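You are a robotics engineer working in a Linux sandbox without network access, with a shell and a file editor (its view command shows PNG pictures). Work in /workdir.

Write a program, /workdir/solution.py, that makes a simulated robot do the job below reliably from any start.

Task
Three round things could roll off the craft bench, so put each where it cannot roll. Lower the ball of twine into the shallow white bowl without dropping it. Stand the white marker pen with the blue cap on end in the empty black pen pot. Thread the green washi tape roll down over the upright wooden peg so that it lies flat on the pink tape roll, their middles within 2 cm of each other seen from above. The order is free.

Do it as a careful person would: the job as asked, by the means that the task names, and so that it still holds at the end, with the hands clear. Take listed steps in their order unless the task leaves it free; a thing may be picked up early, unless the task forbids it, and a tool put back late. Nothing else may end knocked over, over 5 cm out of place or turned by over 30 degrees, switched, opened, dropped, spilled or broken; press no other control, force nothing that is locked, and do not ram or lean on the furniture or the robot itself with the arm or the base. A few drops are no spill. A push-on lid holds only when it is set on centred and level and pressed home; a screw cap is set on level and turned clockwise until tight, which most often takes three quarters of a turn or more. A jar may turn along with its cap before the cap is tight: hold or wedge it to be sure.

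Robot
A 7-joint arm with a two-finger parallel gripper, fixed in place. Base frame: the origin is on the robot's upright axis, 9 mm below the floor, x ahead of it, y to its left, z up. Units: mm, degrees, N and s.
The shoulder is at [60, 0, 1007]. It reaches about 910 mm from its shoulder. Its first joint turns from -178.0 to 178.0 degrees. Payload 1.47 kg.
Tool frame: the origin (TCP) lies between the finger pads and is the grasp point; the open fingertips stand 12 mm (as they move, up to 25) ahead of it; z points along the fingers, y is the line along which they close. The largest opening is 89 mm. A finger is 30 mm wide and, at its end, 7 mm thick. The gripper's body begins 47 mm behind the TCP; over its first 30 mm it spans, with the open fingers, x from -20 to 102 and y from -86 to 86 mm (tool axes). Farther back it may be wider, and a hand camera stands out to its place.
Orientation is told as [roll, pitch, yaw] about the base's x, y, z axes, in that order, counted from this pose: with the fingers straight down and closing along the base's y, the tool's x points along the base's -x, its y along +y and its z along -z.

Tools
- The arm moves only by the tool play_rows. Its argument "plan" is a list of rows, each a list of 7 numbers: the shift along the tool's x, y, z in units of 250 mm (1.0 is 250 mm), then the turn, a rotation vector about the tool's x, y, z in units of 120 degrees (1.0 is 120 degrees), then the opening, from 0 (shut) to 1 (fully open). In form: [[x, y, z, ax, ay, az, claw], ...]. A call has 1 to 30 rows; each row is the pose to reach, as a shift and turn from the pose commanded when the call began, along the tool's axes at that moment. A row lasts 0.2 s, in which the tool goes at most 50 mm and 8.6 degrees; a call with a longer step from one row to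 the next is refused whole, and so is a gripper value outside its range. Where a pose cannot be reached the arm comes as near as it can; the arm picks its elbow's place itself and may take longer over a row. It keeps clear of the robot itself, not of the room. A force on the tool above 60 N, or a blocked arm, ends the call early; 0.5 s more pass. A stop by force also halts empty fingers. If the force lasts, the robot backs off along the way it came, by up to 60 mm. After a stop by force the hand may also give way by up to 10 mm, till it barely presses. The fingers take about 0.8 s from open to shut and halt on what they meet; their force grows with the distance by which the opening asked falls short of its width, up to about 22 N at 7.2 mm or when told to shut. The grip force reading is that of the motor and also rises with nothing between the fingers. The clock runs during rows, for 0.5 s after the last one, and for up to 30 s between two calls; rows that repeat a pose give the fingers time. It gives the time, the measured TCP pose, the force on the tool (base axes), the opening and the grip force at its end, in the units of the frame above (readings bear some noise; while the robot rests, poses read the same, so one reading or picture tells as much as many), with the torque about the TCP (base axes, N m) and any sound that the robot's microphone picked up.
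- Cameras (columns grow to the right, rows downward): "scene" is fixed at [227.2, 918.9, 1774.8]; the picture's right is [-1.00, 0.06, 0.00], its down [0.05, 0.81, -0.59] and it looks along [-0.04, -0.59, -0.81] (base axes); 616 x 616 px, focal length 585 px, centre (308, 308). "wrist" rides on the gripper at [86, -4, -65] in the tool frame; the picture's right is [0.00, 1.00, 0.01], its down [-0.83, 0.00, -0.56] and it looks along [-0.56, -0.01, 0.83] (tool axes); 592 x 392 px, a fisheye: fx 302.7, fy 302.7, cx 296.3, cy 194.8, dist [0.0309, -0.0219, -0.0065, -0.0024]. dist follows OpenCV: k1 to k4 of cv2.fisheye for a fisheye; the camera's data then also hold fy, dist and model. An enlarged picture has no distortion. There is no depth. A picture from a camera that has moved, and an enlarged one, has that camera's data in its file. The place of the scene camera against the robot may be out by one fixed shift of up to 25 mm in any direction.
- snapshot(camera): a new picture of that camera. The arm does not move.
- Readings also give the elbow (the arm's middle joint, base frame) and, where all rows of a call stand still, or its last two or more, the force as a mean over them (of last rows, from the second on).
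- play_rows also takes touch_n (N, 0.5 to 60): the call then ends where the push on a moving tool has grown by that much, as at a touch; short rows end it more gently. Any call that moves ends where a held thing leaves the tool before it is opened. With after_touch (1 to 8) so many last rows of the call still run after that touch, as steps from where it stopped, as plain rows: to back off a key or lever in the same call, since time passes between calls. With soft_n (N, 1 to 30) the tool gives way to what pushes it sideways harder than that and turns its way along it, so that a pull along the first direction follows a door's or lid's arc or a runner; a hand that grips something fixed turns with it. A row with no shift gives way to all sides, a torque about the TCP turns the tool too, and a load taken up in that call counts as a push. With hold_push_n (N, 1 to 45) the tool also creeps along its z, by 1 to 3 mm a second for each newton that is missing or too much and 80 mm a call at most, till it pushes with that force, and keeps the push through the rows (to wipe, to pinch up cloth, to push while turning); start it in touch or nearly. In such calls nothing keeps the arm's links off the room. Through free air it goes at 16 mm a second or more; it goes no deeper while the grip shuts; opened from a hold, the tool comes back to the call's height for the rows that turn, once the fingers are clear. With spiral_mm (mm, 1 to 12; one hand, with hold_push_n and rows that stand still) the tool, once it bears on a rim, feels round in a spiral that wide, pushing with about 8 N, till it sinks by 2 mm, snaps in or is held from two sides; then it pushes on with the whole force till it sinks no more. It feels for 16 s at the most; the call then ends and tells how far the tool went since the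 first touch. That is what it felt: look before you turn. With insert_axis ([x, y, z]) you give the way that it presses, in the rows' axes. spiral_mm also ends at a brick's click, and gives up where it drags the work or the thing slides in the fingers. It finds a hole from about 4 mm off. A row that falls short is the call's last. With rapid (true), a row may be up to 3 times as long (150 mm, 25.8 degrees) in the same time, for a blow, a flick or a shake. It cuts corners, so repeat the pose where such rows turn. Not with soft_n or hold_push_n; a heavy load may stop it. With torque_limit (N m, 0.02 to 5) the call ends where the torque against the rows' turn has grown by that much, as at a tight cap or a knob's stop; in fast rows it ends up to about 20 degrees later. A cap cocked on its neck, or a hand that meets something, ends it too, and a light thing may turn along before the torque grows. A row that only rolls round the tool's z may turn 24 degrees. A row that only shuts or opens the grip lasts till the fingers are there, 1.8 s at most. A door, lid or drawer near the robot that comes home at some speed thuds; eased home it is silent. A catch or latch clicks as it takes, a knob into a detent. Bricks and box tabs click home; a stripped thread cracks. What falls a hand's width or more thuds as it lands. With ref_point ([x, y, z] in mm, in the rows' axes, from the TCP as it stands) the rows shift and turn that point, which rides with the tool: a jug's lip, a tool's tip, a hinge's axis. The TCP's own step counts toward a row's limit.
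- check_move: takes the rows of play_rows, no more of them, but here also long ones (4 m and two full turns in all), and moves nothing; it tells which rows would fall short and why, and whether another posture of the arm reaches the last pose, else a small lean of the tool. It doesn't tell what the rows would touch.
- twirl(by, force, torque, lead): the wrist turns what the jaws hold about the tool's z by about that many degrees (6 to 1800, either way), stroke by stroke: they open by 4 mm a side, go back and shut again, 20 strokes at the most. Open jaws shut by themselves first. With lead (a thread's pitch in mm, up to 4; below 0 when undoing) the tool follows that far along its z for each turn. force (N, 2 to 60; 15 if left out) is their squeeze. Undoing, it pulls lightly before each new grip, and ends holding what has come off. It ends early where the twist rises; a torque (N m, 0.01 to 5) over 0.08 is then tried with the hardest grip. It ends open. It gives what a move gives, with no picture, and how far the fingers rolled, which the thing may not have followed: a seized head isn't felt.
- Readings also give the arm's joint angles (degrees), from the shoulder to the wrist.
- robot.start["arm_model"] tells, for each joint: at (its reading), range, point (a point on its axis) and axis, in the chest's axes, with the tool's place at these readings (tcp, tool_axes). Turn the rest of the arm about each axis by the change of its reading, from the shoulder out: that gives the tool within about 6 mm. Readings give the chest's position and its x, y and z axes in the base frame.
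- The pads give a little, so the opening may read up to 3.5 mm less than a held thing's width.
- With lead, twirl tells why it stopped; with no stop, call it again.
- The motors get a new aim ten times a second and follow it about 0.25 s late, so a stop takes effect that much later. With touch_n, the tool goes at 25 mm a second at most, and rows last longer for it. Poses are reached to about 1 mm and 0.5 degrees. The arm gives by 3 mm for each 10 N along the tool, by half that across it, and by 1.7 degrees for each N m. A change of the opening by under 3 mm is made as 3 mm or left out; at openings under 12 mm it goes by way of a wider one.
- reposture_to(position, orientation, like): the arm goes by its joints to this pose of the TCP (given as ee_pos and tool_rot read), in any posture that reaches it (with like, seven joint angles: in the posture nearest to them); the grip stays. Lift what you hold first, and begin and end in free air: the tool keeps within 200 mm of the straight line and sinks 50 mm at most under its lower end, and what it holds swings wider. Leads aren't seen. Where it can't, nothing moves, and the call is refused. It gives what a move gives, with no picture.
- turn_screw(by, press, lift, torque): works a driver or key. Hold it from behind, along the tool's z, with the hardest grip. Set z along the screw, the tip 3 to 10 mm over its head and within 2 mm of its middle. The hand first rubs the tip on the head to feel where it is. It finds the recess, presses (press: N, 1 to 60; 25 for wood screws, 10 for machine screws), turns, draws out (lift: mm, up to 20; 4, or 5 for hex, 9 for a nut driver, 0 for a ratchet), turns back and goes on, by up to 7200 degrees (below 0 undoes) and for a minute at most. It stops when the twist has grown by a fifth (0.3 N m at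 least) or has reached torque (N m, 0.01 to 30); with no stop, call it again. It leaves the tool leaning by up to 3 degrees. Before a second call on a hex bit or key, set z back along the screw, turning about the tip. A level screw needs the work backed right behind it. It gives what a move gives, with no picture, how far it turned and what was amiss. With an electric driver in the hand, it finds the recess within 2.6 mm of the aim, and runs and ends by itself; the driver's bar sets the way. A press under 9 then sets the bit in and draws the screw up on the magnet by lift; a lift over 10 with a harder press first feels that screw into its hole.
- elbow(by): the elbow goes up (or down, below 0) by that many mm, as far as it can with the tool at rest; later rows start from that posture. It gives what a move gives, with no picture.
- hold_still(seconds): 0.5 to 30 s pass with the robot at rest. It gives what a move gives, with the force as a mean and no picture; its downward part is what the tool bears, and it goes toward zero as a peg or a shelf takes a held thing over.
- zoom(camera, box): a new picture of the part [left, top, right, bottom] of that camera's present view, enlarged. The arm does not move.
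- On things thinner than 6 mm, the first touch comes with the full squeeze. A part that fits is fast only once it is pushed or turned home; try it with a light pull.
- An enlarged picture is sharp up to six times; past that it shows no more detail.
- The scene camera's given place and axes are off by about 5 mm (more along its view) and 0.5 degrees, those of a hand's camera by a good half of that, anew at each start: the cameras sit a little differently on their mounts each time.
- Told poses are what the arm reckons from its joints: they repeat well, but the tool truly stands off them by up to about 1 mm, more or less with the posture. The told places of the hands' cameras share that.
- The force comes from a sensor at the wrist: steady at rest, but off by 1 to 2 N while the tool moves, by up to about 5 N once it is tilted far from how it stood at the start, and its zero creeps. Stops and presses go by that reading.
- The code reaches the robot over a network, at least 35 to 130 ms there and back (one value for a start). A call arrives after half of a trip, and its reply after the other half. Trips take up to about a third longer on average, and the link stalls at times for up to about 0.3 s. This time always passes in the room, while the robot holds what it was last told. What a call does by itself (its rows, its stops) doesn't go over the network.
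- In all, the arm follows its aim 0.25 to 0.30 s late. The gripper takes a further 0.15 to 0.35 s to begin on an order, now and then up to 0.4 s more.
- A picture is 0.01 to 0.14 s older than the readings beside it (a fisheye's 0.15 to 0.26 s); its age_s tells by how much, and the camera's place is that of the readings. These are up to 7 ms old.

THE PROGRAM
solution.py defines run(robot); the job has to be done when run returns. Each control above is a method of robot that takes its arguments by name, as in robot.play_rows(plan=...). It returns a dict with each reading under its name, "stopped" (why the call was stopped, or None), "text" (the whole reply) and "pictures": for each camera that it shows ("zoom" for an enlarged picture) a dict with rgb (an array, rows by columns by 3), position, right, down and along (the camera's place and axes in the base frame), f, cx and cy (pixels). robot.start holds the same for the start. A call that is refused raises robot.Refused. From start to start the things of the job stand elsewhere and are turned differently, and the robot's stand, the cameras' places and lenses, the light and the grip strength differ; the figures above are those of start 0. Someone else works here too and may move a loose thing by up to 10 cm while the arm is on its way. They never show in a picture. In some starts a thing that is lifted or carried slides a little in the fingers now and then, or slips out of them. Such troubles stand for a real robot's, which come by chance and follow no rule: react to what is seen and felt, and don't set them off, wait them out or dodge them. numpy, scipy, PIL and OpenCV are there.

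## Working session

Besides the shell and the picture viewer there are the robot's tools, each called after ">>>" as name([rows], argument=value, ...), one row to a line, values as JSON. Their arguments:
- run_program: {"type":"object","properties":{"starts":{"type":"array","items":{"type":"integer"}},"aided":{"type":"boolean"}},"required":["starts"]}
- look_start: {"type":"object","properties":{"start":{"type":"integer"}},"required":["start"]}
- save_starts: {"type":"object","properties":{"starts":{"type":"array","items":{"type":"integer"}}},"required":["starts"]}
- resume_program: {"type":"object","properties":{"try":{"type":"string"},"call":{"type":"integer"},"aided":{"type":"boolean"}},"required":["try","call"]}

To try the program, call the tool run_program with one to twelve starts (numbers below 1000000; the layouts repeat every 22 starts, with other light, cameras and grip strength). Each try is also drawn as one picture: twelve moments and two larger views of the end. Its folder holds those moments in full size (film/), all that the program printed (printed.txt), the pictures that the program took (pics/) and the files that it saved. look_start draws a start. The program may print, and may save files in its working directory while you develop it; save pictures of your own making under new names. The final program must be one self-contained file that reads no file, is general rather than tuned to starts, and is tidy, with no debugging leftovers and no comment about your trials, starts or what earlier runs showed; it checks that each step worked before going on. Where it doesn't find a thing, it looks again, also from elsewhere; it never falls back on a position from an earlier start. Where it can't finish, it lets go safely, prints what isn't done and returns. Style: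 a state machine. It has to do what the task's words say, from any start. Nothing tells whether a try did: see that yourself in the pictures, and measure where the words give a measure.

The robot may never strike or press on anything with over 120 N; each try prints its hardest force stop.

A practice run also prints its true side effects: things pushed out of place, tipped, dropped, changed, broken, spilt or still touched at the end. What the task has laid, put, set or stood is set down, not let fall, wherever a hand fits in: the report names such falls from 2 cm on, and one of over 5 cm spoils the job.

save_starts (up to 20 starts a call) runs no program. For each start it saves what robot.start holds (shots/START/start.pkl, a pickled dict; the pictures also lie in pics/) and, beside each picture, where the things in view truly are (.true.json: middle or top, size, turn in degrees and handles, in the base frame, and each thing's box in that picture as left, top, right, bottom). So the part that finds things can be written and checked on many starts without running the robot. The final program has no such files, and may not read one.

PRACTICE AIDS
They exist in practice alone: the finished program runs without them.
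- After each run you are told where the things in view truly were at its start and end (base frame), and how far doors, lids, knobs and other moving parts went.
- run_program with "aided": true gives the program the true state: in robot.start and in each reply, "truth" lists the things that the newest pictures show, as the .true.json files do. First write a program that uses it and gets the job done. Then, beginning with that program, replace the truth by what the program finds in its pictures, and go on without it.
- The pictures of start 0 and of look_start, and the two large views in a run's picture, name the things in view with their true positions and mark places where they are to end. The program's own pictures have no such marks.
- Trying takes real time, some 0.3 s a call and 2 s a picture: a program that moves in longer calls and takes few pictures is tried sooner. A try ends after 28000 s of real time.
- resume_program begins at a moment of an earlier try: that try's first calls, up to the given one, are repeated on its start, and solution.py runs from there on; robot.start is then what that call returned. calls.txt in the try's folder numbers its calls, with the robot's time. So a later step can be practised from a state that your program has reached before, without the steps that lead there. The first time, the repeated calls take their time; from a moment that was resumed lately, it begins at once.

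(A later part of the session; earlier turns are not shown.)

```bash
cd /workdir && cp parts/*.py dev/v3/; cat > dev/sum.sh <<'E'
#!/bin/bash
# sum.sh run : oddities in the logs of a run
cd /workdir; grep -H "SINGULAR\|REFUSED\|SLID\|blocked\|  check " runs/$1*/log.txt | sed -E 's/runs\/[0-9]+_start//; s/\/log.txt//; s/  +/ /g' | cut -c1-90 | head -${2:-40}; python3 dev/unrest.py $1 | head -5
E
chmod +x dev/sum.sh; dev/sum.sh 024
```

```text
1001: SINGULAR 0.095 reposture_to
1004: SINGULAR 0.108 play_rows
1004: SINGULAR 0.101 play_rows
1004: SINGULAR 0.098 play_rows
1004: SINGULAR 0.098 play_rows
1005: SINGULAR 0.067 reposture_to
1005: SINGULAR 0.100 play_rows
1005: SINGULAR 0.084 play_rows
1006: HELD marker pen [-7.2 0.4 0.3] 0.95 SLID
1007:90 REFUSED reposture_to position=[ 479.2 518.5 1131.7] orientation=[-47.1 56. 175.2] 
1007: SINGULAR 0.043 reposture_to
1007: SINGULAR 0.022 reposture_to
1007: SINGULAR 0.023 reposture_to
1007: SINGULAR 0.059 reposture_to
1007: HELD marker pen [ 4.8 -0.2 -4.1] 0.94 SLID
1007: HELD marker pen [ 4.8 -0.2 -4.1] 0.90 SLID
1008:87 REFUSED reposture_to position=[296.4 491.4 841.2] orientation=[ 4.2 33.6 -114.3] l
1008:89 REFUSED reposture_to position=[296.4 491.4 841.2] orientation=[ 4.2 33.6 -114.3] l
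1008: SINGULAR 0.039 reposture_to
1008: SINGULAR 0.070 reposture_to
1009: SINGULAR 0.082 reposture_to
1010:17 REFUSED reposture_to position=[-216.9 365.3 1041.7] orientation=[ -0. 21.8 -53. ] 
1010:19 REFUSED reposture_to position=[-216.9 365.3 1041.7] orientation=[ -0. 21.8 -53. ] 
1010:21 REFUSED reposture_to position=[-216.9 365.3 1041.7] orientation=[ -0. 21.8 -53. ] 
1010:22 REFUSED reposture_to position=[-197.5 378.9 1041.7] orientation=[ -0. 21.7 -56.1] 
1010:24 REFUSED reposture_to position=[-197.5 378.9 1041.7] orientation=[ -0. 21.7 -56.1] 
1010: HELD marker pen [ 3.7 -0.1 -3.9] 0.97 SLID
1011: SINGULAR 0.101 play_rows
1011: SINGULAR 0.101 play_rows
1011: SINGULAR 0.096 play_rows
1011: SINGULAR 0.096 play_rows
1011: HELD marker pen [ 5.6 -0. -4.6] 0.94 SLID
1012:86 REFUSED reposture_to position=[ 527.5 444.6 1095. ] orientation=[-41.5 53.4 172.4]
1012: SINGULAR 0.020 reposture_to
1012: SINGULAR 0.023 reposture_to
1012: SINGULAR 0.061 reposture_to
383 dF pct [0.2 0.5 0.9] miss pct [0.8 1.6 2.2]
largest dF
024_start1010 84 0.5 1.0 [ -4  19   0 103   0  35   0]
024_start1010 127 0.4 0.9 [ 58  11   4 114  -1  32   1]
024_start1003 99 0.2 0.9 [42 37  0 98 -1 32  0]
```

```bash
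cd /workdir && ls && cat build.sh && wc -l parts/*.py solution.py && cat parts/p3.py
```

```text
__pycache__
build.sh
dev
parts
pics
runs
shots
solution.py
start0
view
#!/bin/bash
# ./build.sh [dev|fault]: joins parts/p*.py into solution.py; dev appends the logger, fault also the injector
cd /workdir; cat parts/p?.py > solution.py; [ -n "$1" ] && cat dev/logger.py >> solution.py; [ "$1" = fault ] && cat dev/fault.py >> solution.py; python3 -m py_compile solution.py && wc -l solution.py
   171 parts/p1.py
   439 parts/p2.py
   280 parts/p3.py
   639 parts/p4.py
  1614 solution.py
  3143 total
# ---------------------------------------------------------------- arm, camera and surroundings

class Hitch(Exception):
    """A step didn't go as planned."""


def tool_pose(reading):
    turned = Rotation.from_euler("xyz", reading["tool_rot"], degrees=True).as_matrix()
    return Pose(np.array(reading["ee_pos"], float), turned @ TOOL_DOWN)


class Chain:
    """The arm's joints, for working out postures before they are asked for."""
    EASY_RANGE = np.array([(-165, 165), (-45, 105), (-165, 165), (47, 164), (-145, 145), (-50, 150), (-165, 165)])
    STRETCHED = 42.0        # the elbow's angle from which the arm has no reach to spare
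    LEVER = 300.0           # the shift that weighs as much as a turn of one radian

    def __init__(self, start):
        model = start["arm_model"]
        chest = Pose(np.array(start["chest position"]), np.array(start["chest axes"]).T)
        self.at = np.array(model["at"])
        self.axes = np.array(model["axis"]) @ chest.axes.T
        self.points = chest.place(np.array(model["point"]))
        self.tool = chest.then(Pose(np.array(model["tcp"]), np.array(model["tool_axes"]).T))

    def links(self, angles):
        """How the link behind each joint has moved from where the model tells it."""
        links = [Pose(np.zeros(3), np.eye(3))]
        for point, turned in zip(self.points, turn(self.axes * (angles - self.at)[:, None])):
            links.append(links[-1].then(Pose(point - turned @ point, turned)))
        return links[1:]

    def pose(self, angles):
        return self.links(angles)[-1].then(self.tool)

    def slopes(self, links):
        """How the tool shifts, in units of LEVER, and turns with each joint."""
        axes = np.array([link.axes @ axis for link, axis in zip(links, self.axes)])
        points = np.array([link.place(point) for link, point in zip(links, self.points)])
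        return np.vstack([np.cross(axes, links[-1].place(self.tool.point) - points).T / self.LEVER, axes.T])

    def solve(self, goal, angles):
        """Angles near the given ones that reach a pose with the third joint unchanged, or None."""
        angles = np.array(angles, float)
        for _ in range(30):
            links = self.links(angles)
            tool = links[-1].then(self.tool)
            miss = np.append((goal.point - tool.point) / self.LEVER,
                             Rotation.from_matrix(goal.axes @ tool.axes.T).as_rotvec())
            if np.abs(miss).max() < 5e-4:
                return angles if angles[3] > self.STRETCHED else None
            slopes = self.slopes(links) * (np.arange(7) != 2)
            step = slopes.T @ np.linalg.solve(slopes @ slopes.T + 3e-4 * np.eye(6), miss)
            angles += np.degrees(step) / max(1.0, np.abs(step).max() / 0.4)
        return None

    def is_steady(self, angles):
        """Whether a posture is well away from the singular ones, in which the arm can't hold a pose."""
        return angles is not None and np.linalg.norm(self.slopes(self.links(angles)), -2) > 0.12

    def is_easy(self, angles):
        """Whether a posture is steady, has room in all joints and keeps the wrist off the robot's column."""
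        return (self.is_steady(angles) and apart(self.links(angles)[4].place(self.points[4]), SHOULDER) > 170
                and np.all((angles > self.EASY_RANGE[:, 0]) & (angles < self.EASY_RANGE[:, 1])))

    def posture(self, route):
        """Angles with the elbow up for the first pose, from which the whole route is easy, or None."""
        first, choices = route[0], []
        twist = wrap(azimuth_of(first.ahead) - bearing(first.point))
        for roll, bend in ((0, 50), (0, -40), (80, 50), (-80, 50)):
            run = [self.solve(first, [bearing(first.point), 10, 0, 110, roll, bend, -twist - roll])]
            if run[0] is None:
                continue
            run[0] = wrap(run[0])
            for pose in steps_along(route, 45):
                run.append(self.solve(pose, run[-1]) if self.is_easy(run[-1]) else None)
            if self.is_easy(run[-1]):
                strain = max(abs(angles[4]) + abs(angles[6]) / 2 + 3 * max(0, -35 - angles[5]) for angles in run)
                choices.append((strain, run[0]))
        return min(choices, key=lambda choice: choice[0])[1] if choices else None


class Arm:
    """Moves the tool and keeps the newest reading; `aim` is the pose that was last commanded."""

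    def __init__(self, robot):
        self.robot = robot
        self.chain = Chain(robot.start)
        self.reading = robot.start
        self.aim = self.pose
        self.asked_opening = FULL_OPENING

    @property
    def pose(self):
        return tool_pose(self.reading)

    @property
    def angles(self):
        return np.array(self.reading["joint angles"], float)

    @property
    def opening(self):
        return float(np.clip(self.reading["opening"], 0, FULL_OPENING))

    def call(self, control, **arguments):
        try:
            return getattr(self.robot, control)(**arguments)
        except self.robot.Refused as refusal:
            raise Hitch(f"{control} was refused: {refusal}") from refusal

    def command(self, aim, control, **arguments):
        self.reading = self.call(control, **arguments)
        self.aim = self.pose if self.reading["stopped"] else aim

    def check_arrival(self):
        if self.reading["stopped"] or not self.pose.is_near(self.aim, 8, 5):
            self.aim = self.pose
            raise Hitch(f"the arm didn't get there ({self.reading['stopped'] or 'it fell short'})")

    def rows(self, poses):
        return [[*(shift / 250).tolist(), *(twist / 120).tolist(), self.asked_opening / FULL_OPENING]
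                for shift, twist in map(self.aim.way_to, poses)]

    def follow(self, poses, **options):
        for first in range(0, len(poses), 30):
            piece = poses[first:first + 30]
            self.command(piece[-1], "play_rows", plan=self.rows(piece), **options)
            if self.reading["stopped"]:
                break

    def check_reach(self, *route):
        if "fall short" in self.call("check_move", plan=self.rows(steps_along([self.aim, *route], 40)))["text"]:
            raise Hitch("the way down is out of reach")

    def move(self, goal, stride=25.0):
        """Go in a straight line through free air."""
        self.follow(steps_along([self.aim, goal], stride) + [goal] * 2)
        self.check_arrival()

    def lower(self, z, stride, force):
        """Go straight down to a height; tell whether a touch ended the way."""
        goal = self.aim.raised(z - self.aim.point[2])
        self.follow(steps_along([self.aim, goal], stride) + [goal], touch_n=force)
        if not self.reading["stopped"]:
            self.check_arrival()
        return bool(self.reading["stopped"])

    def swing(self, angles, most, splits=4):
        """Go by the joints through free air; a move that turns one too far, or is refused, is made in two."""
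        pose, start = self.chain.pose(angles), self.angles
        turned = Rotation.from_matrix(pose.axes @ TOOL_DOWN).as_euler("xyz", degrees=True)
        if np.abs(angles - start).max() < most or not splits:
            try:
                self.command(pose, "reposture_to", position=pose.point.tolist(), orientation=turned.tolist(),
                             like=angles.tolist())
            except Hitch:
                if not splits:
                    raise
            else:
                self.check_arrival()
                return
        stops = [start + (angles - start) * share for share in (0.5, 0.4, 0.6, 0.3, 0.7, 0.2, 0.8)]
        self.swing(next(filter(self.chain.is_steady, stops), stops[-1]), most, splits - 1)
        self.swing(angles, most, splits - 1)

    def rest(self):
        self.command(self.aim, "hold_still", seconds=0.5)
        self.check_arrival()

    def grip(self, opening):
        self.asked_opening = float(np.clip(opening, 0, FULL_OPENING))
        row = [0.0] * 6 + [self.asked_opening / FULL_OPENING]
        self.reading = self.call("play_rows", plan=[row] * 4)


class Eye:
    """The hand camera."""

    def __init__(self, arm):
        self.arm = arm
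        self.lens = arm.robot.start["pictures"]["wrist"]
        self.told_mount = arm.pose.inverse().then(camera_pose(self.lens))
        self.mount = self.told_mount
        self.usual_white = None
        self.size = np.array(np.shape(self.lens["rgb"])[1::-1])

    def aim_from(self, azimuth, out, z, lean=0.0):
        """The tool pose that has the camera at a place about the shoulder, with free sight down and outward."""
        along = self.mount.axes[:, 2]
        place = SHOULDER + heading(azimuth) * out + UP * z
        return aim_with(self.mount.point, place, frame(azimuth, azimuth_of((along[2], -along[0])) - 10 + lean))

    def enlarge(self, box, load):
        """An enlarged view, taken again for as long as the arm hasn't come to rest."""
        for _ in range(4):
            picture = self.arm.call("zoom", camera="wrist", box=[int(v) for v in box])["pictures"]["zoom"]
            tool = camera_pose(picture).then(self.told_mount.inverse())
            if tool.is_near(self.arm.pose, 1.3, 0.5):
                break
            self.arm.rest()
        view = View(picture, tool, self.usual_white)
        remount([view], self.mount)
        for part in jaw_parts(self.arm.opening) + [PALM] + ([load.solid.surface()] if load else []):
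            view.cover(view.tool.place(part))
        return view

    def wide(self, load=None):
        return self.enlarge(np.tile(self.size, 2) * [0.16, 0, 0.84, 0.84], load)

    def close(self, point, radius, load=None):
        """A view of the ball of space about a point."""
        ball = point + radius * revolve(*[(cos(a), sin(a)) for a in range(-75, 76, 25)], count=16)
        rays = unit(self.arm.pose.then(self.mount).inverse().place(ball))
        angle = np.minimum(np.arccos(rays[:, 2]), 1.2)
        bent = angle * np.polyval([*self.lens["dist"][::-1], 1], angle ** 2)
        pixels = unit(rays[:, :2]) * bent[:, None] * self.lens["f"] + [self.lens["cx"], self.lens["cy"]]
        low = np.clip(pixels.min(0), self.size * [0.1, 0], self.size * [0.7, 0.8])
        return self.enlarge([*low, *np.clip(pixels.max(0), low + 60, self.size * [0.9, 1])], load)


class Surroundings:
    """The bench and the points on it that convex parts, which ride with the tool, have to keep clear of."""
    RISES = (40, 90, 150)
    ARCHES = (0, 4, 11, 19, 28)
    SAFE_GAP = 24.0

    def __init__(self, level, points, parts):
        self.level, self.points, self.body = level, points, np.vstack(parts)
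        hulls = [np.unique(ConvexHull(part).equations.round(4), axis=0) for part in parts]
        self.planes, self.firsts = np.vstack(hulls), np.cumsum([0] + [len(hull) for hull in hulls[:-1]])

    def gap(self, poses):
        """The least gap to the points at these poses of the tool."""
        gap = 100.0
        for pose in poses:
            local = pose.inverse().place(self.points)
            local = local[np.all((local > self.body.min(0) - 40) & (local < self.body.max(0) + 40), 1)]
            if len(local):
                outside = self.planes[:, :3] @ local.T + self.planes[:, 3:]
                gap = min(gap, np.maximum.reduceat(outside, self.firsts).min())
        return gap

    def swing_gap(self, chain, start, end):
        """The least gap on a joint move; one that sags or bulges far counts as tight."""
        count = 2 + int(np.max(np.abs(end - start) / [2.5, 2.5, 4, 3, 6, 6, 8]))
        poses = [chain.pose(angles) for angles in np.linspace(start, end, count)]
        path = np.array([pose.point for pose in poses])
        sag = min(path[0, 2], path[-1, 2]) - path[:, 2].min()
        bulge = np.linalg.norm(path - np.linspace(path[0], path[-1], count), axis=1).max()
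        headroom = min(pose.place(self.body)[:, 2].min() for pose in poses) - self.level
        return min(self.gap(poses), headroom, self.SAFE_GAP + 35 - sag, self.SAFE_GAP + 170 - bulge)

    def postures_over(self, chain, angles):
        """The posture for each rise up to which the tool can go steadily in a straight line."""
        postures = {0: angles}
        for rise in range(10, max(self.RISES) + 1, 10):
            angles = chain.solve(chain.pose(postures[0]).raised(rise), angles)
            if not chain.is_steady(angles):
                break
            if rise in self.RISES:
                postures[rise] = angles
        return postures

    def route(self, chain, start, goal):
        """The lowest clear way between two postures: a straight rise, joint moves and a straight descent."""
        leaving, arriving = self.postures_over(chain, start), self.postures_over(chain, goal)
        ways = []
        for up, arch, down in sorted(product(leaving, self.ARCHES, arriving), key=lambda w: sum(w) + 10 * w[1]):
            a, b = leaving[up], arriving[down]
            stops = [(a + b) / 2 - arch * (np.arange(7) == 1), b] if arch else [b]
            if chain.is_steady(stops[0]):
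                ways.append((min(self.swing_gap(chain, *leg) for leg in zip([a, *stops], stops)), up, stops, down))
                if ways[-1][0] >= self.SAFE_GAP:
                    break
        gap, *way = max(ways, key=lambda entry: entry[0])
        if gap < 5:
            raise Hitch("there is no clear way")
        return way
```

```bash
cd /workdir && cat parts/p4.py | head -420
```

```text
# ---------------------------------------------------------------- the three tasks

TWISTS = [0] + [side * twist for twist in range(30, 136, 15) for side in (-1, 1)]


@dataclass(frozen=True)
class Grasp:
    """A way to take a thing. `twist` turns the hand away from the arm's plane."""
    twist: float
    tilt: float
    cost: float
    final: bool = True      # false where it only serves to move the thing to a freer spot


@dataclass(eq=False)
class Load:
    """A thing in the fingers."""
    taken_at: Pose
    taken_as: Solid         # in tool axes, with its own y along the fingers' line
    solid: Solid            # the same, as last seen
    up: np.ndarray          # what is to point up in the holder, in the solid's own axes
    offers_left: int = 3    # how often it may still be brought to its holder in this grip

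    @property
    def bottom(self):
        return self.solid.centre - self.solid.axes @ self.up * self.solid.length / 2

    def setting_aim(self, seat, twist):
        """The tool pose that stands it upright on the seat."""
        up = self.solid.axes @ self.up
        return aim_with(self.bottom, seat, frame(bearing(seat) + twist, azimuth_of((-up[2], up[0]))))


class Task:
    """Moving one thing to its holder; the subclasses say how it is held and where it is to rest."""
    kind = holder = None
    spare = 24.0                    # how much wider than the thing the fingers open to take it
    hover = 45.0                    # how far over the grasp the hand has its last free look
    stand_off = (100, 0, 10)        # from how far back, aside and up the holder is seen past the load
    slide = (6, 1, 6, 0, 0, 0, 0)   # how the load may shift in the fingers
    least_gap = 0.0                 # between the hand and the holder, with the thing on its seat
    play = 1.5                      # how far off the holder's middle the thing may be lowered
    leeway = 12.0                   # how far from its expected height the seat may be felt

    def width(self, thing):
        return 2 * thing.radius

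    def upward(self, thing, aim):
        return UP

    def load(self, thing, aim):
        held = thing.moved(aim.inverse())
        x = unit(np.cross([0.001, 1, 0], held.axis))
        held = held.turned_to(np.column_stack([x, np.cross(held.axis, x), held.axis]))
        return Load(aim, held, held, self.upward(thing, aim) @ aim.axes @ held.axes)

    def as_held(self, view, load):
        """The load as the view shows it; it counts as slid only where that fits clearly better."""
        unmoved = fit(load.taken_as.moved(view.tool), [view], (1.5, 1.5, 1.5, 0, 0, 0, 0), (3, 2, 1.5, 1.5))
        guesses = [load.solid.moved(view.tool.raised(by)) for by in (0, -7, 7)]
        slid = max((fit(guess, [view], self.slide) for guess in guesses), key=lambda solid: solid.score)
        return slid if slid.score > unmoved.score + 0.15 else unmoved


class TwineTask(Task):
    """The fingers reach just past the ball's middle, so that they stay over the bowl's rim."""
    kind, holder = TWINE, BOWL
    spare = 30.0
    hover = 70.0
    stand_off = (40, 0, 10)
    slide = (5, 5, 5, 0, 0, 0, 0)
    least_gap = -np.inf

    def width(self, thing):
        return 1.9 * thing.radius

    def grasps(self, thing):
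        square = wrap(azimuth_of(thing.axis) - bearing(thing.centre) + np.arange(0, 360, 90))
        return [Grasp(twist, tilt, abs(twist) / 60 + cost)
                for twist in (square if thing.lying else range(-100, 101, 20))
                for tilt, cost in ((3, 0), (16, 1), (32, 2.5))]

    def grasp_aim(self, thing, grasp, level):
        touch = np.array([-grasp.tilt / 4, 0, fingertip(self.width(thing)) - 7])
        return aim_with(touch, thing.centre - UP * 1.5, frame(bearing(thing.centre) + grasp.twist, grasp.tilt))

    def seat(self, things):
        return things[BOWL].foot + UP * 6

    def holder_shows(self, view, things, load):
        """Whether the holder shows under the load."""
        view.cover(load.solid.moved(view.tool).place(TWINE.outlines[0].shape * [1.1, 1.1, 1]))
        seen = find_again(things[BOWL], [view])
        return seen.score > 0.35 and apart(seen.centre, things[BOWL].centre) < 7

    def result(self, views, things):
        """The thing as it rests in its holder, or None if it doesn't."""
        ball = replace(things[TWINE], foot=self.seat(things), axes=np.eye(3))
        core = ball.place(revolve((0.25, 0.8), (0.45, 0.7), (0.7, 0.5)))
        if min(view.share("tan", core) for view in views) < 0.75:
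            return None
        for view in views:
            view.cover(ball.place(TWINE.outlines[0].shape))
        return ball if find_again(things[BOWL], views).score > 0.35 else None


class PenTask(Task):
    """The pen is taken by one end, with the camera over that end, and swung upright; cap up if it can be."""
    kind, holder = PEN, POT
    spare = 26.0
    stand_off = (65, 80, 10)
    play = 8.0
    leeway = 18.0
    # With the cap or the other end nearest the camera: each arc's height, radius, colour layer and its step.
    ARCS = {True: ((1, -0.7, "blue", 1), (0.66, 0.95, "china", 1), (0.055, 0.92, "china", -1)),
            False: ((0, -0.92, "blue", 1), (0.055, 0.95, "china", 1), (0.66, 0.92, "china", -1))}

    def grasps(self, thing):
        along = azimuth_of(thing.axis) - bearing(thing.centre)
        return [Grasp(wrap(along + end), tilt, abs(wrap(along + end)) / 150 + end / 90 + cost, tilt < 0)
                for end in (0, 180) for tilt, cost in ((-24, 0), (-15, 1.2), (-6, 3.5), (0, 9))]

    def grasp_aim(self, thing, grasp, level):
        azimuth = bearing(thing.centre) + grasp.twist
        azimuth += wrap(2 * (azimuth_of(thing.axis) - azimuth)) / 2
        corner = np.array([FINGER_HALF_WIDTH, 0, fingertip(self.width(thing))])
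        place = thing.centre + heading(azimuth) * (thing.length / 2 - 10 if grasp.final else FINGER_HALF_WIDTH)
        return aim_with(corner, at_height(place, level + 1), frame(azimuth, grasp.tilt))

    def upward(self, thing, aim):
        return thing.axis * np.sign(thing.axis @ aim.axes[:, 0])

    def as_held(self, view, load):
        """Seen nearly end on, the pen shows three arcs: its near end and the two ends of its light barrel.

        It counts as slid only where all three are found."""
        pen, cap_near = load.taken_as.moved(view.tool), load.up[2] > 0
        pads = pen.centre + pen.axes @ load.up * (pen.length / 2 - 22)
        facing = np.sign((view.camera.point - pads) @ pen.axes[:, 0])
        onward = unit(view.project(pen.centre) - view.project(pads)) * view.f / 150
        moves = np.array(list(product(np.arange(-5, 6), np.arange(-16, 17), np.arange(-16, 16.1, 0.5))))
        shifts, swivels = moves[:, :2] @ pen.axes[:, ::2].T, turn(moves[:, 2:] * pen.axes[:, 1])
        scores = np.zeros(len(moves))
        for height, radius, layer, sign in self.ARCS[cap_near]:
            arc = pen.place(np.array([[(facing * radius * cos(a), radius * sin(a) + aside, height)
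                                       for a in (-35, 0, 35)] for aside in np.linspace(-0.4, 0.4, 5)]))
            pixels = view.project((pads + shifts)[:, None, None] + np.einsum("mij,abj->mabi", swivels, arc - pads))
            steps = sign * (view.sample(layer, pixels + onward) - view.sample(layer, pixels - onward))
            scores += np.tanh(steps.min(2).max(1) / 0.5) / 3
        size = np.linalg.norm(moves / [5, 10, 10], axis=1)
        doubt = np.where(scores > 0.85, 0.1, 1.0) * (size > 0.4)
        best = np.argmax(scores - 0.08 * size - doubt)
        return replace(pen.moved(aim_with(pads, pads + shifts[best], swivels[best])), score=float(scores[best]))

    def seat(self, things):
        return things[POT].foot + UP * 5

    def holder_shows(self, view, things, load):
        view.cover(load.solid.moved(view.tool).surface())
        floor = revolve(*[(radius, 0.04) for radius in np.arange(0.1, 0.85, 0.1)])
        return view.share("black", things[POT].place(floor)) > 0.5

    def result(self, views, things):
        pot, pen = find_again(things[POT], views), things[PEN]
        space = np.vstack([grid_points(pot.top, pot.radius + 30, z).reshape(-1, 3)
                           for z in np.arange(pot.top[2] + 6, pot.top[2] + 60, 3)])
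        blue = space[np.all([view.sample("blue", view.project(space)) > 0.5 for view in views], 0)]
        if len(blue) < 15 or pot.score < GOOD_FIT:
            return None
        line = blue[blue[:, 2] >= np.median(blue[:, 2])].mean(0) - self.seat(things)
        lean = azimuth_of((line[2], np.hypot(*line[:2])))
        return replace(pen, foot=self.seat(things), axes=frame(azimuth_of(line), 180 - lean))


class RollTask(Task):
    """The roll is held by the pads' corners, so that the peg passes in front of the leaning hand."""
    kind, holder = ROLL, PEG
    least_gap = 4.0

    def grasps(self, thing):
        return [Grasp(twist, tilt, abs(twist) / 60 + cost, final) for twist in TWISTS
                for tilt, cost, final in ((46, 0, True), (28, 6, False), (12, 6, False))]

    def grasp_aim(self, thing, grasp, level):
        azimuth = bearing(thing.centre) + grasp.twist
        corner = np.array([-FINGER_HALF_WIDTH, 0, fingertip(self.width(thing))])
        place = thing.centre - heading(azimuth) * (46 - grasp.tilt) / 3
        return aim_with(corner, at_height(place, level + 1), frame(azimuth, grasp.tilt))

    def seat(self, things):
        return at_height(things[PEG].top, things[PINK].top[2])

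    def holder_shows(self, view, things, load):
        return (view.share("tan", things[PEG].place(revolve((0.2, 1), (0.5, 1)))) > 0.4
                and view.share("pink", things[PINK].place(revolve((0.8, 1), (0.9, 1)))) > 0.1)

    def result(self, views, things):
        roll = fit(replace(things[ROLL], foot=self.seat(things), axes=np.eye(3)), views, (6, 6, 6, 6, 6, 0, 0))
        flat = roll.axis[2] > cos(10) and abs(roll.foot[2] - things[PINK].top[2]) < 6
        return roll if flat and roll.score > 0.45 and apart(roll.centre, things[PINK].centre) < 17 else None


# ---------------------------------------------------------------- the state machine

class State(Enum):
    SURVEY = auto()
    CHOOSE = auto()
    FIND = auto()
    APPROACH = auto()
    TAKE = auto()
    CARRY = auto()
    SET_DOWN = auto()
    SET_ASIDE = auto()
    CHECK = auto()
    REVIEW = auto()
    RECOVER = auto()
    FINISH = auto()
    DONE = auto()


SURVEYS = 3
TRIES_PER_TASK = 8
RECOVERIES = 6
LOADED_SWING = 38.0     # the most that a joint turns in one move while the hand carries something
PEG_FOOT = Kind("peg's foot", 38.0, 11.5, ())


class Job:
    """Each state has a method of its name, which returns the next state."""

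    def __init__(self, robot):
        self.arm = Arm(robot)
        self.eye = Eye(self.arm)
        self.survey_height = self.arm.pose.point[2] + 90
        self.bench_bearings = [bearing(self.arm.pose.point)]
        self.surveys = 0
        self.level = None
        self.things = {}
        self.clutter = np.zeros((0, 3))
        self.bench_spots = []
        self.tasks = [TwineTask(), RollTask(), PenTask()]
        self.tries = Counter()
        self.used = Counter()       # how often each way of turning the hand has been tried
        self.done, self.reviewed = set(), set()
        self.task = self.grasp = self.load = self.gripped_width = self.twist = None

    def run(self):
        state, failed_recoveries = State.SURVEY, 0
        while state is not State.DONE:
            try:
                state = getattr(self, state.name.lower())()
            except (Hitch, ValueError, IndexError) as hitch:
                print(f"{state.name}: {hitch}")
                failed_recoveries += state in (State.RECOVER, State.SET_ASIDE)
                state = State.RECOVER if failed_recoveries < RECOVERIES else State.FINISH

    # ------------------------------------------------------------ moving

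    def surroundings(self, opening, load=None, but=()):
        """What the hand, with a load, has to keep clear of, but for the named kinds."""
        solids = [solid for kind, solid in self.things.items() if kind not in but]
        if PEG in self.things:
            solids.append(Solid(PEG_FOOT, self.things[PEG].foot, np.eye(3), PEG_FOOT.radius, PEG_FOOT.length))
        points = np.vstack([self.clutter] + [solid.surface() for solid in solids])
        return Surroundings(self.level, points, self.hand(opening) + ([load.solid.surface()] if load else []))

    def hand(self, opening):
        return jaw_parts(min(opening, FULL_OPENING)) + wrist_parts(self.eye.mount)

    def travel(self, goal, *onward):
        """Go to a pose, in a posture that also suits the poses that are to follow."""
        arm = self.arm
        posture = arm.chain.posture([goal, *onward])
        if posture is None:
            raise Hitch("the place is out of reach")
        up, stops, down = 0, [posture], 0
        if self.level is not None:
            up, stops, down = self.surroundings(arm.opening, self.load).route(arm.chain, arm.angles, posture)
        if up:
            arm.move(arm.aim.raised(up))
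        for stop in stops:
            arm.swing(stop, LOADED_SWING if self.load else np.inf)
        if down:
            arm.move(goal)
        else:
            arm.rest()

    # ------------------------------------------------------------ looking

    def sweep(self, first, out):
        """Views in a row along the bench, to both sides for as long as its top lies within reach."""
        views = {}
        for step in (-24, 24):
            for azimuth in first + step * np.arange(6):
                if azimuth not in views:
                    self.travel(self.eye.aim_from(azimuth, out, self.survey_height))
                    views[azimuth] = self.eye.wide()
                elif len(views) > 1:
                    self.travel(self.eye.aim_from(first - step, out, self.survey_height))
                ahead = np.array([SHOULDER + heading(azimuth + step + a) * far + UP * (self.survey_height - 460)
                                  for a in (-3, 0, 3) for far in range(560, 801, 20)])
                if abs(azimuth + step) > 135 or views[azimuth].share("white", ahead) < 0.15:
                    break
        self.bench_bearings = sorted(views)
        return [views[azimuth] for azimuth in self.bench_bearings]

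    def note(self, seen):
        """Keep a thing's newest place; the pink roll goes along with its peg."""
        if seen.kind is PEG:
            self.things[PINK] = self.things[PINK].moved(Pose(seen.foot - self.things[PEG].foot, np.eye(3)))
        self.things[seen.kind] = seen

    def locate(self, kind, views, **area):
        """Find a thing in the views and keep its place."""
        if kind is PEG:
            pink = best_of(candidates(PINK, views, self.level + PEG_FOOT.length, **area))
            found = pink and peg_through(pink, views, self.level)
            if found:
                self.things[PINK] = pink
        else:
            found = best_of(candidates(kind, views, self.level, **area))
        if found:
            self.things[kind] = found
        return found

    def views_over(self, point, radius, height):
        """Two views of a place, from either side above it."""
        height = max(height, 400) if self.load else height
        out = float(np.clip(apart(point, SHOULDER), 460, 730))
        lean = azimuth_of((height, apart(point, SHOULDER) - out))
        side = np.degrees(90 / out) * (1 if bearing(self.arm.pose.point) > bearing(point) else -1)
        views = []
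        for azimuth in (bearing(point) + side, bearing(point) - side):
            self.travel(self.eye.aim_from(azimuth, out, self.level + height, lean))
            views.append(self.eye.close(point, radius, self.load))
        return views

    def search(self, kind, out, order):
        """Look for a thing along the whole bench."""
        views = []
        for azimuth in self.bench_bearings[::order]:
            self.travel(self.eye.aim_from(azimuth + 6 * order, out, self.survey_height))
            views.append(self.eye.wide(self.load))
        return self.locate(kind, views)

    def inspect(self, kind):
        """Measure a thing from close by; where it is gone, look around it and then everywhere."""
        def measure(radius=115, height=300):
            middle = self.things[kind].centre
            return self.locate(kind, self.views_over(middle, radius, height), middle=middle, half=radius + 40)

        if kind in self.things and (measure() or measure(260, 420) and measure()):
            return True
        return any(self.search(kind, out, order) and measure() for out, order in ((480, 1), (620, -1)))

    def in_place(self, task):
        """Look whether the task's thing rests in its holder, from a second height if need be."""
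        for height in (330, 380):
            result = task.result(self.views_over(self.things[task.holder].centre, 115, height), self.things)
            if result:
                self.things[task.kind] = result
                return True
        return False

    def look_again(self, kind):
        """See from where the hand is that a thing still stands where it did."""
        thing = self.things[kind]
        seen = find_again(thing, [self.eye.close(thing.centre, thing.extent + 28, self.load)])
        if seen.score > 0.45:
            self.note(seen)
        return seen.score > 0.45

    def holding(self):
        return abs(self.arm.opening - self.gripped_width) < 4

    def look_at_load(self):
        """See how the load sits in the fingers now."""
        if not self.holding():
            raise Hitch(f"the {self.task.kind.name} isn't in the fingers")
        load = self.load
        view = self.eye.close(self.arm.pose.place(load.solid.centre), load.solid.extent + 20)
        seen = self.task.as_held(view, load)
        if seen.score < 0.5:
            load.offers_left = 0
            raise Hitch(f"the {self.task.kind.name} doesn't show where it was gripped")
        load.solid = seen.moved(view.tool.inverse())
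        return view

    # ------------------------------------------------------------ planning

    @staticmethod
    def crowding(gap):
        return max(0.0, 25 - gap) / 10 + max(0.0, 8 - gap)

    def clears_holder(self, load):
        """Whether the hand stays off the holder when it has the load on its seat."""
        task = self.task
        holder = Surroundings(self.level, self.things[task.holder].wall(), self.hand(task.width(load.solid)))
        return holder.gap([load.setting_aim(task.seat(self.things), 0)]) > task.least_gap

    def plan_setting(self, load):
        """The hand's best twist at the holder and its aims: to look from, over the seat and on it."""
        if not self.clears_holder(load):
            return None
        task, width = self.task, self.task.width(load.solid)
        seat, top = task.seat(self.things), self.things[task.holder].top
        beside = self.surroundings(width + 12, but=(task.kind, task.holder, PINK))
        above = self.surroundings(width, load, but=(task.kind, task.holder))

        def cost(twist):
            down = load.setting_aim(seat, twist)
            gap = beside.gap([down.raised(rise) for rise in range(0, 121, 30)])
            return abs(twist) / 60 + self.crowding(gap) + self.used[task.holder, twist] if gap > 1 else np.inf

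        costs = {twist: cost(twist) for twist in TWISTS}
        for twist, side in product(sorted((t for t in costs if costs[t] < np.inf), key=costs.get), (1, -1)):
            down = load.setting_aim(seat, twist)
            over = down.raised(top[2] - seat[2] + 15)
            inward = down.axes[:, 1] * np.sign(down.axes[:, 1] @ (np.mean(self.bench_spots, 0) - seat))
            back = over.swung(task.stand_off @ np.array([-down.ahead, side * inward, UP]))
```

```bash
cd /workdir && sed -n 420,700p parts/p4.py
```

```text
            back = over.swung(task.stand_off @ np.array([-down.ahead, side * inward, UP]))
            sight = unit(back.place(self.eye.mount.point) - top)
            backs = (back.shifted(sight * extra) for extra in range(0, 161, 20))
            back = next((b for b in backs if above.gap(steps_along([over, b], 25)) > 15), None)
            if back and self.arm.chain.posture([back, over, down]) is not None:
                return twist, [back, over, down]
        return None

    def clear_grasps(self, thing):
        """The grasps that have room and are in reach, best first, with their costs."""
        task, ranked = self.task, []
        around = self.surroundings(task.width(thing) + task.spare, but=(task.kind,))
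        for grasp in task.grasps(thing):
            aim = task.grasp_aim(thing, grasp, self.level)
            gap = around.gap(aim.raised(rise) for rise in (0, 25, 50, 90))
            if gap > 1:
                repeats = self.used[task.kind, round(grasp.twist / 15)]
                ranked.append((grasp.cost + self.crowding(gap) + repeats, grasp, aim))
        for cost, grasp, aim in sorted(ranked, key=lambda entry: entry[0]):
            if self.arm.chain.posture([aim.raised(task.hover), aim]) is not None:
                yield cost, grasp, aim

    def plan_grasp(self):
        """The best grasp with which the arm also reaches the holder."""
        thing = self.things[self.task.kind]
        for _, grasp, aim in self.clear_grasps(thing):
            if not grasp.final or self.plan_setting(self.task.load(thing, aim)):
                return grasp
        self.tasks.append(self.tasks.pop(self.tasks.index(self.task)))
        raise Hitch(f"there is no clear way to take the {thing.kind.name}")

    def plan_free_spot(self):
        """The nearest aim that lays the load on the bench where it can be taken again with ease."""
        load, task = self.load, self.task
        around = self.surroundings(self.arm.opening + 12, load)
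        origin = load.taken_at.place(load.solid.centre)
        spots = [origin] + [a + (b - a) * t for a, b in product(self.bench_spots, repeat=2) for t in (0.2, 0.4)]
        for spot in sorted(spots, key=lambda spot: apart(spot, origin)):
            aim = load.taken_at.swung(at_height(spot - origin, 0))
            if (around.gap(aim.raised(rise) for rise in (0, 40, 80)) > 15
                    and self.arm.chain.posture([aim.raised(50), aim]) is not None
                    and any(cost < 4 for cost, _, _ in self.clear_grasps(load.taken_as.moved(aim)))):
                return aim
        return load.taken_at

    # ------------------------------------------------------------ states

    def survey(self):
        """Look along the bench, set the camera right by what it shows, and find everything."""
        self.surveys += 1
        self.arm.grip(FULL_OPENING)
        first = self.bench_bearings[len(self.bench_bearings) // 2] + 8 * (self.surveys - 1)
        views = self.sweep(first, 490 + 30 * self.surveys)
        mount, level = calibrate(views, self.eye.told_mount)
        if level is None:
            raise Hitch("the bench top wasn't found")
        self.eye.mount, self.level, self.things = mount, level, {}
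        self.eye.usual_white = np.median([view.white for view in views], 0)
        for task in self.tasks:
            self.locate(task.kind, views)
            self.locate(task.holder, views)
        self.clutter = clutter_points(views, level, self.things.values())
        self.bench_spots = [solid.centre for solid in self.things.values()]
        sharp = sum(solid.score > 0.75 for solid in self.things.values())
        return State.SURVEY if sharp < 5 and self.surveys < SURVEYS else State.CHOOSE

    def choose(self):
        waiting = [t for t in self.tasks if t not in self.done and self.tries[t] < TRIES_PER_TASK]
        if not waiting:
            return State.REVIEW if self.done - self.reviewed else State.FINISH
        self.task = min(waiting, key=lambda task: self.tries[task] // 4)
        self.tries[self.task] += 1
        self.reviewed.clear()
        return State.FIND

    def find(self):
        task = self.task
        found = [self.inspect(kind) for kind in (task.holder, task.kind)]
        thing, holder = self.things.get(task.kind), self.things.get(task.holder)
        if all(found) and apart(thing.centre, holder.centre) > 25:
            return State.APPROACH
        if thing and holder:
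            return State.CHECK
        raise Hitch(f"the {(task.holder if thing else task.kind).name} wasn't found")

    def approach(self):
        task, arm = self.task, self.arm
        self.grasp = self.plan_grasp()
        aim = task.grasp_aim(self.things[task.kind], self.grasp, self.level)
        arm.grip(task.width(self.things[task.kind]) + task.spare)
        self.travel(aim.raised(task.hover), aim)
        if not self.look_again(task.kind):
            raise Hitch(f"the {task.kind.name} is no longer where it was")
        return State.TAKE

    def take(self):
        task, arm = self.task, self.arm
        self.used[task.kind, round(self.grasp.twist / 15)] += 1
        aim = task.grasp_aim(self.things[task.kind], self.grasp, self.level)
        arm.check_reach(aim)
        arm.move(aim.raised(task.hover))
        if arm.lower(aim.point[2] + 6, 4, 4):
            raise Hitch("the fingers met something on their way down")
        if not self.look_again(task.kind):
            raise Hitch(f"the {task.kind.name} isn't between the fingers")
        if arm.lower(aim.point[2], 1.5, 4):
            arm.move(arm.aim.raised(2))
        arm.grip(0)
        width = task.width(self.things[task.kind])
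        self.load, self.gripped_width = task.load(self.things.pop(task.kind), arm.pose), arm.opening
        if abs(arm.opening - width) > 4 + 0.15 * width:
            self.let_go(task.hover)
            raise Hitch(f"the fingers didn't close on the {task.kind.name}")
        arm.move(arm.aim.raised(32), stride=10)
        return State.CARRY if self.grasp.final else State.SET_ASIDE

    def carry(self):
        task = self.task
        self.load.offers_left -= 1
        self.look_at_load()
        plan = self.plan_setting(self.load)
        if not plan:
            self.load.offers_left = 0
            raise Hitch(f"there is no clear way to the {task.holder.name}")
        self.twist, aims = plan
        self.used[task.holder, self.twist] += 1
        self.travel(*aims)
        self.look_at_load()
        if not self.look_again(task.holder):
            self.inspect(task.holder)
            raise Hitch(f"the {task.holder.name} didn't show where it was")
        return State.SET_DOWN

    def set_down(self):
        task, arm, load = self.task, self.arm, self.load
        seat, holder = task.seat(self.things), self.things[task.holder]
        rise = holder.top[2] - seat[2] + 15
        for _ in range(4):
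            if not self.clears_holder(load):
                raise Hitch(f"in this grip the hand would meet the {holder.kind.name}")
            down = load.setting_aim(seat, self.twist)
            over = down.raised(rise)
            arm.check_reach(over, down)
            arm.move(over, stride=20)
            view = self.look_at_load()
            if apart(down.place(load.bottom), seat) < task.play:
                break
        else:
            raise Hitch(f"the {task.kind.name} doesn't keep still in the fingers")
        if not task.holder_shows(view, self.things, load):
            raise Hitch(f"the {holder.kind.name} doesn't show under the {task.kind.name}")
        height = aim_with(load.bottom, seat, down.axes).point[2]
        early = arm.lower(height + task.leeway, 3, 3.5)
        seated = not early and arm.lower(height - task.leeway, 1, 2.5)
        if not seated and self.holding():
            arm.move(over)
            raise Hitch(f"the {task.kind.name} met {'something too soon' if early else 'nothing to rest on'}")
        self.let_go(rise + 10)
        return State.CHECK

    def set_aside(self):
        """Lay the load on a free spot, to take it anew from there."""
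        aim = self.plan_free_spot()
        lowest = aim.place(self.load.solid.surface())[:, 2].min()
        self.travel(aim.raised(35 + max(0.0, self.level - lowest)), aim)
        self.arm.lower(aim.point[2] - 3, 2, 6)
        self.let_go(60)
        return State.CHOOSE

    def let_go(self, rise):
        """Open the fingers a little and draw them out upward."""
        self.things[self.task.kind] = self.load.solid.moved(self.arm.pose)
        self.load = None
        self.arm.grip(self.arm.opening + 11)
        self.arm.move(self.arm.aim.raised(rise), stride=12)

    def check(self):
        if not self.in_place(self.task):
            raise Hitch(f"the {self.task.kind.name} isn't in its place")
        self.done.add(self.task)
        self.reviewed.add(self.task)
        return State.CHOOSE

    def review(self):
        """See that what was done earlier still holds."""
        task = next(t for t in reversed(self.tasks) if t in self.done - self.reviewed)
        self.reviewed.add(task)
        if not self.in_place(task):
            self.done.remove(task)
        return State.CHOOSE

    def recover(self):
        """Go on with the load if the fingers still have it; else get the hand up and free."""
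        arm, load = self.arm, self.load
        arm.grip(arm.asked_opening)
        if self.level is None:
            return State.SURVEY if self.surveys < SURVEYS else State.FINISH
        if load and arm.opening > 5:
            return State.CARRY if load.offers_left > 0 and self.grasp.final and self.holding() else State.SET_ASIDE
        if load:
            below = Pose(at_height(arm.pose.point, load.taken_at.point[2]), load.taken_at.axes)
            self.things[self.task.kind] = load.taken_as.moved(below)
            self.load = None
        arm.move(arm.aim.raised(max(0.0, self.level + 100 - arm.aim.point[2])))
        return State.CHOOSE

    def finish(self):
        try:
            if self.load:
                self.arm.lower(self.load.taken_at.point[2] - 3, 3, 5)
                self.let_go(60)
        except Hitch as hitch:
            print(f"FINISH: {hitch}")
        for task in self.tasks:
            print(f"{task.kind.name}: {'in its place' if task in self.done else 'NOT DONE'}")
        return State.DONE


def run(robot):
    Job(robot).run()
```

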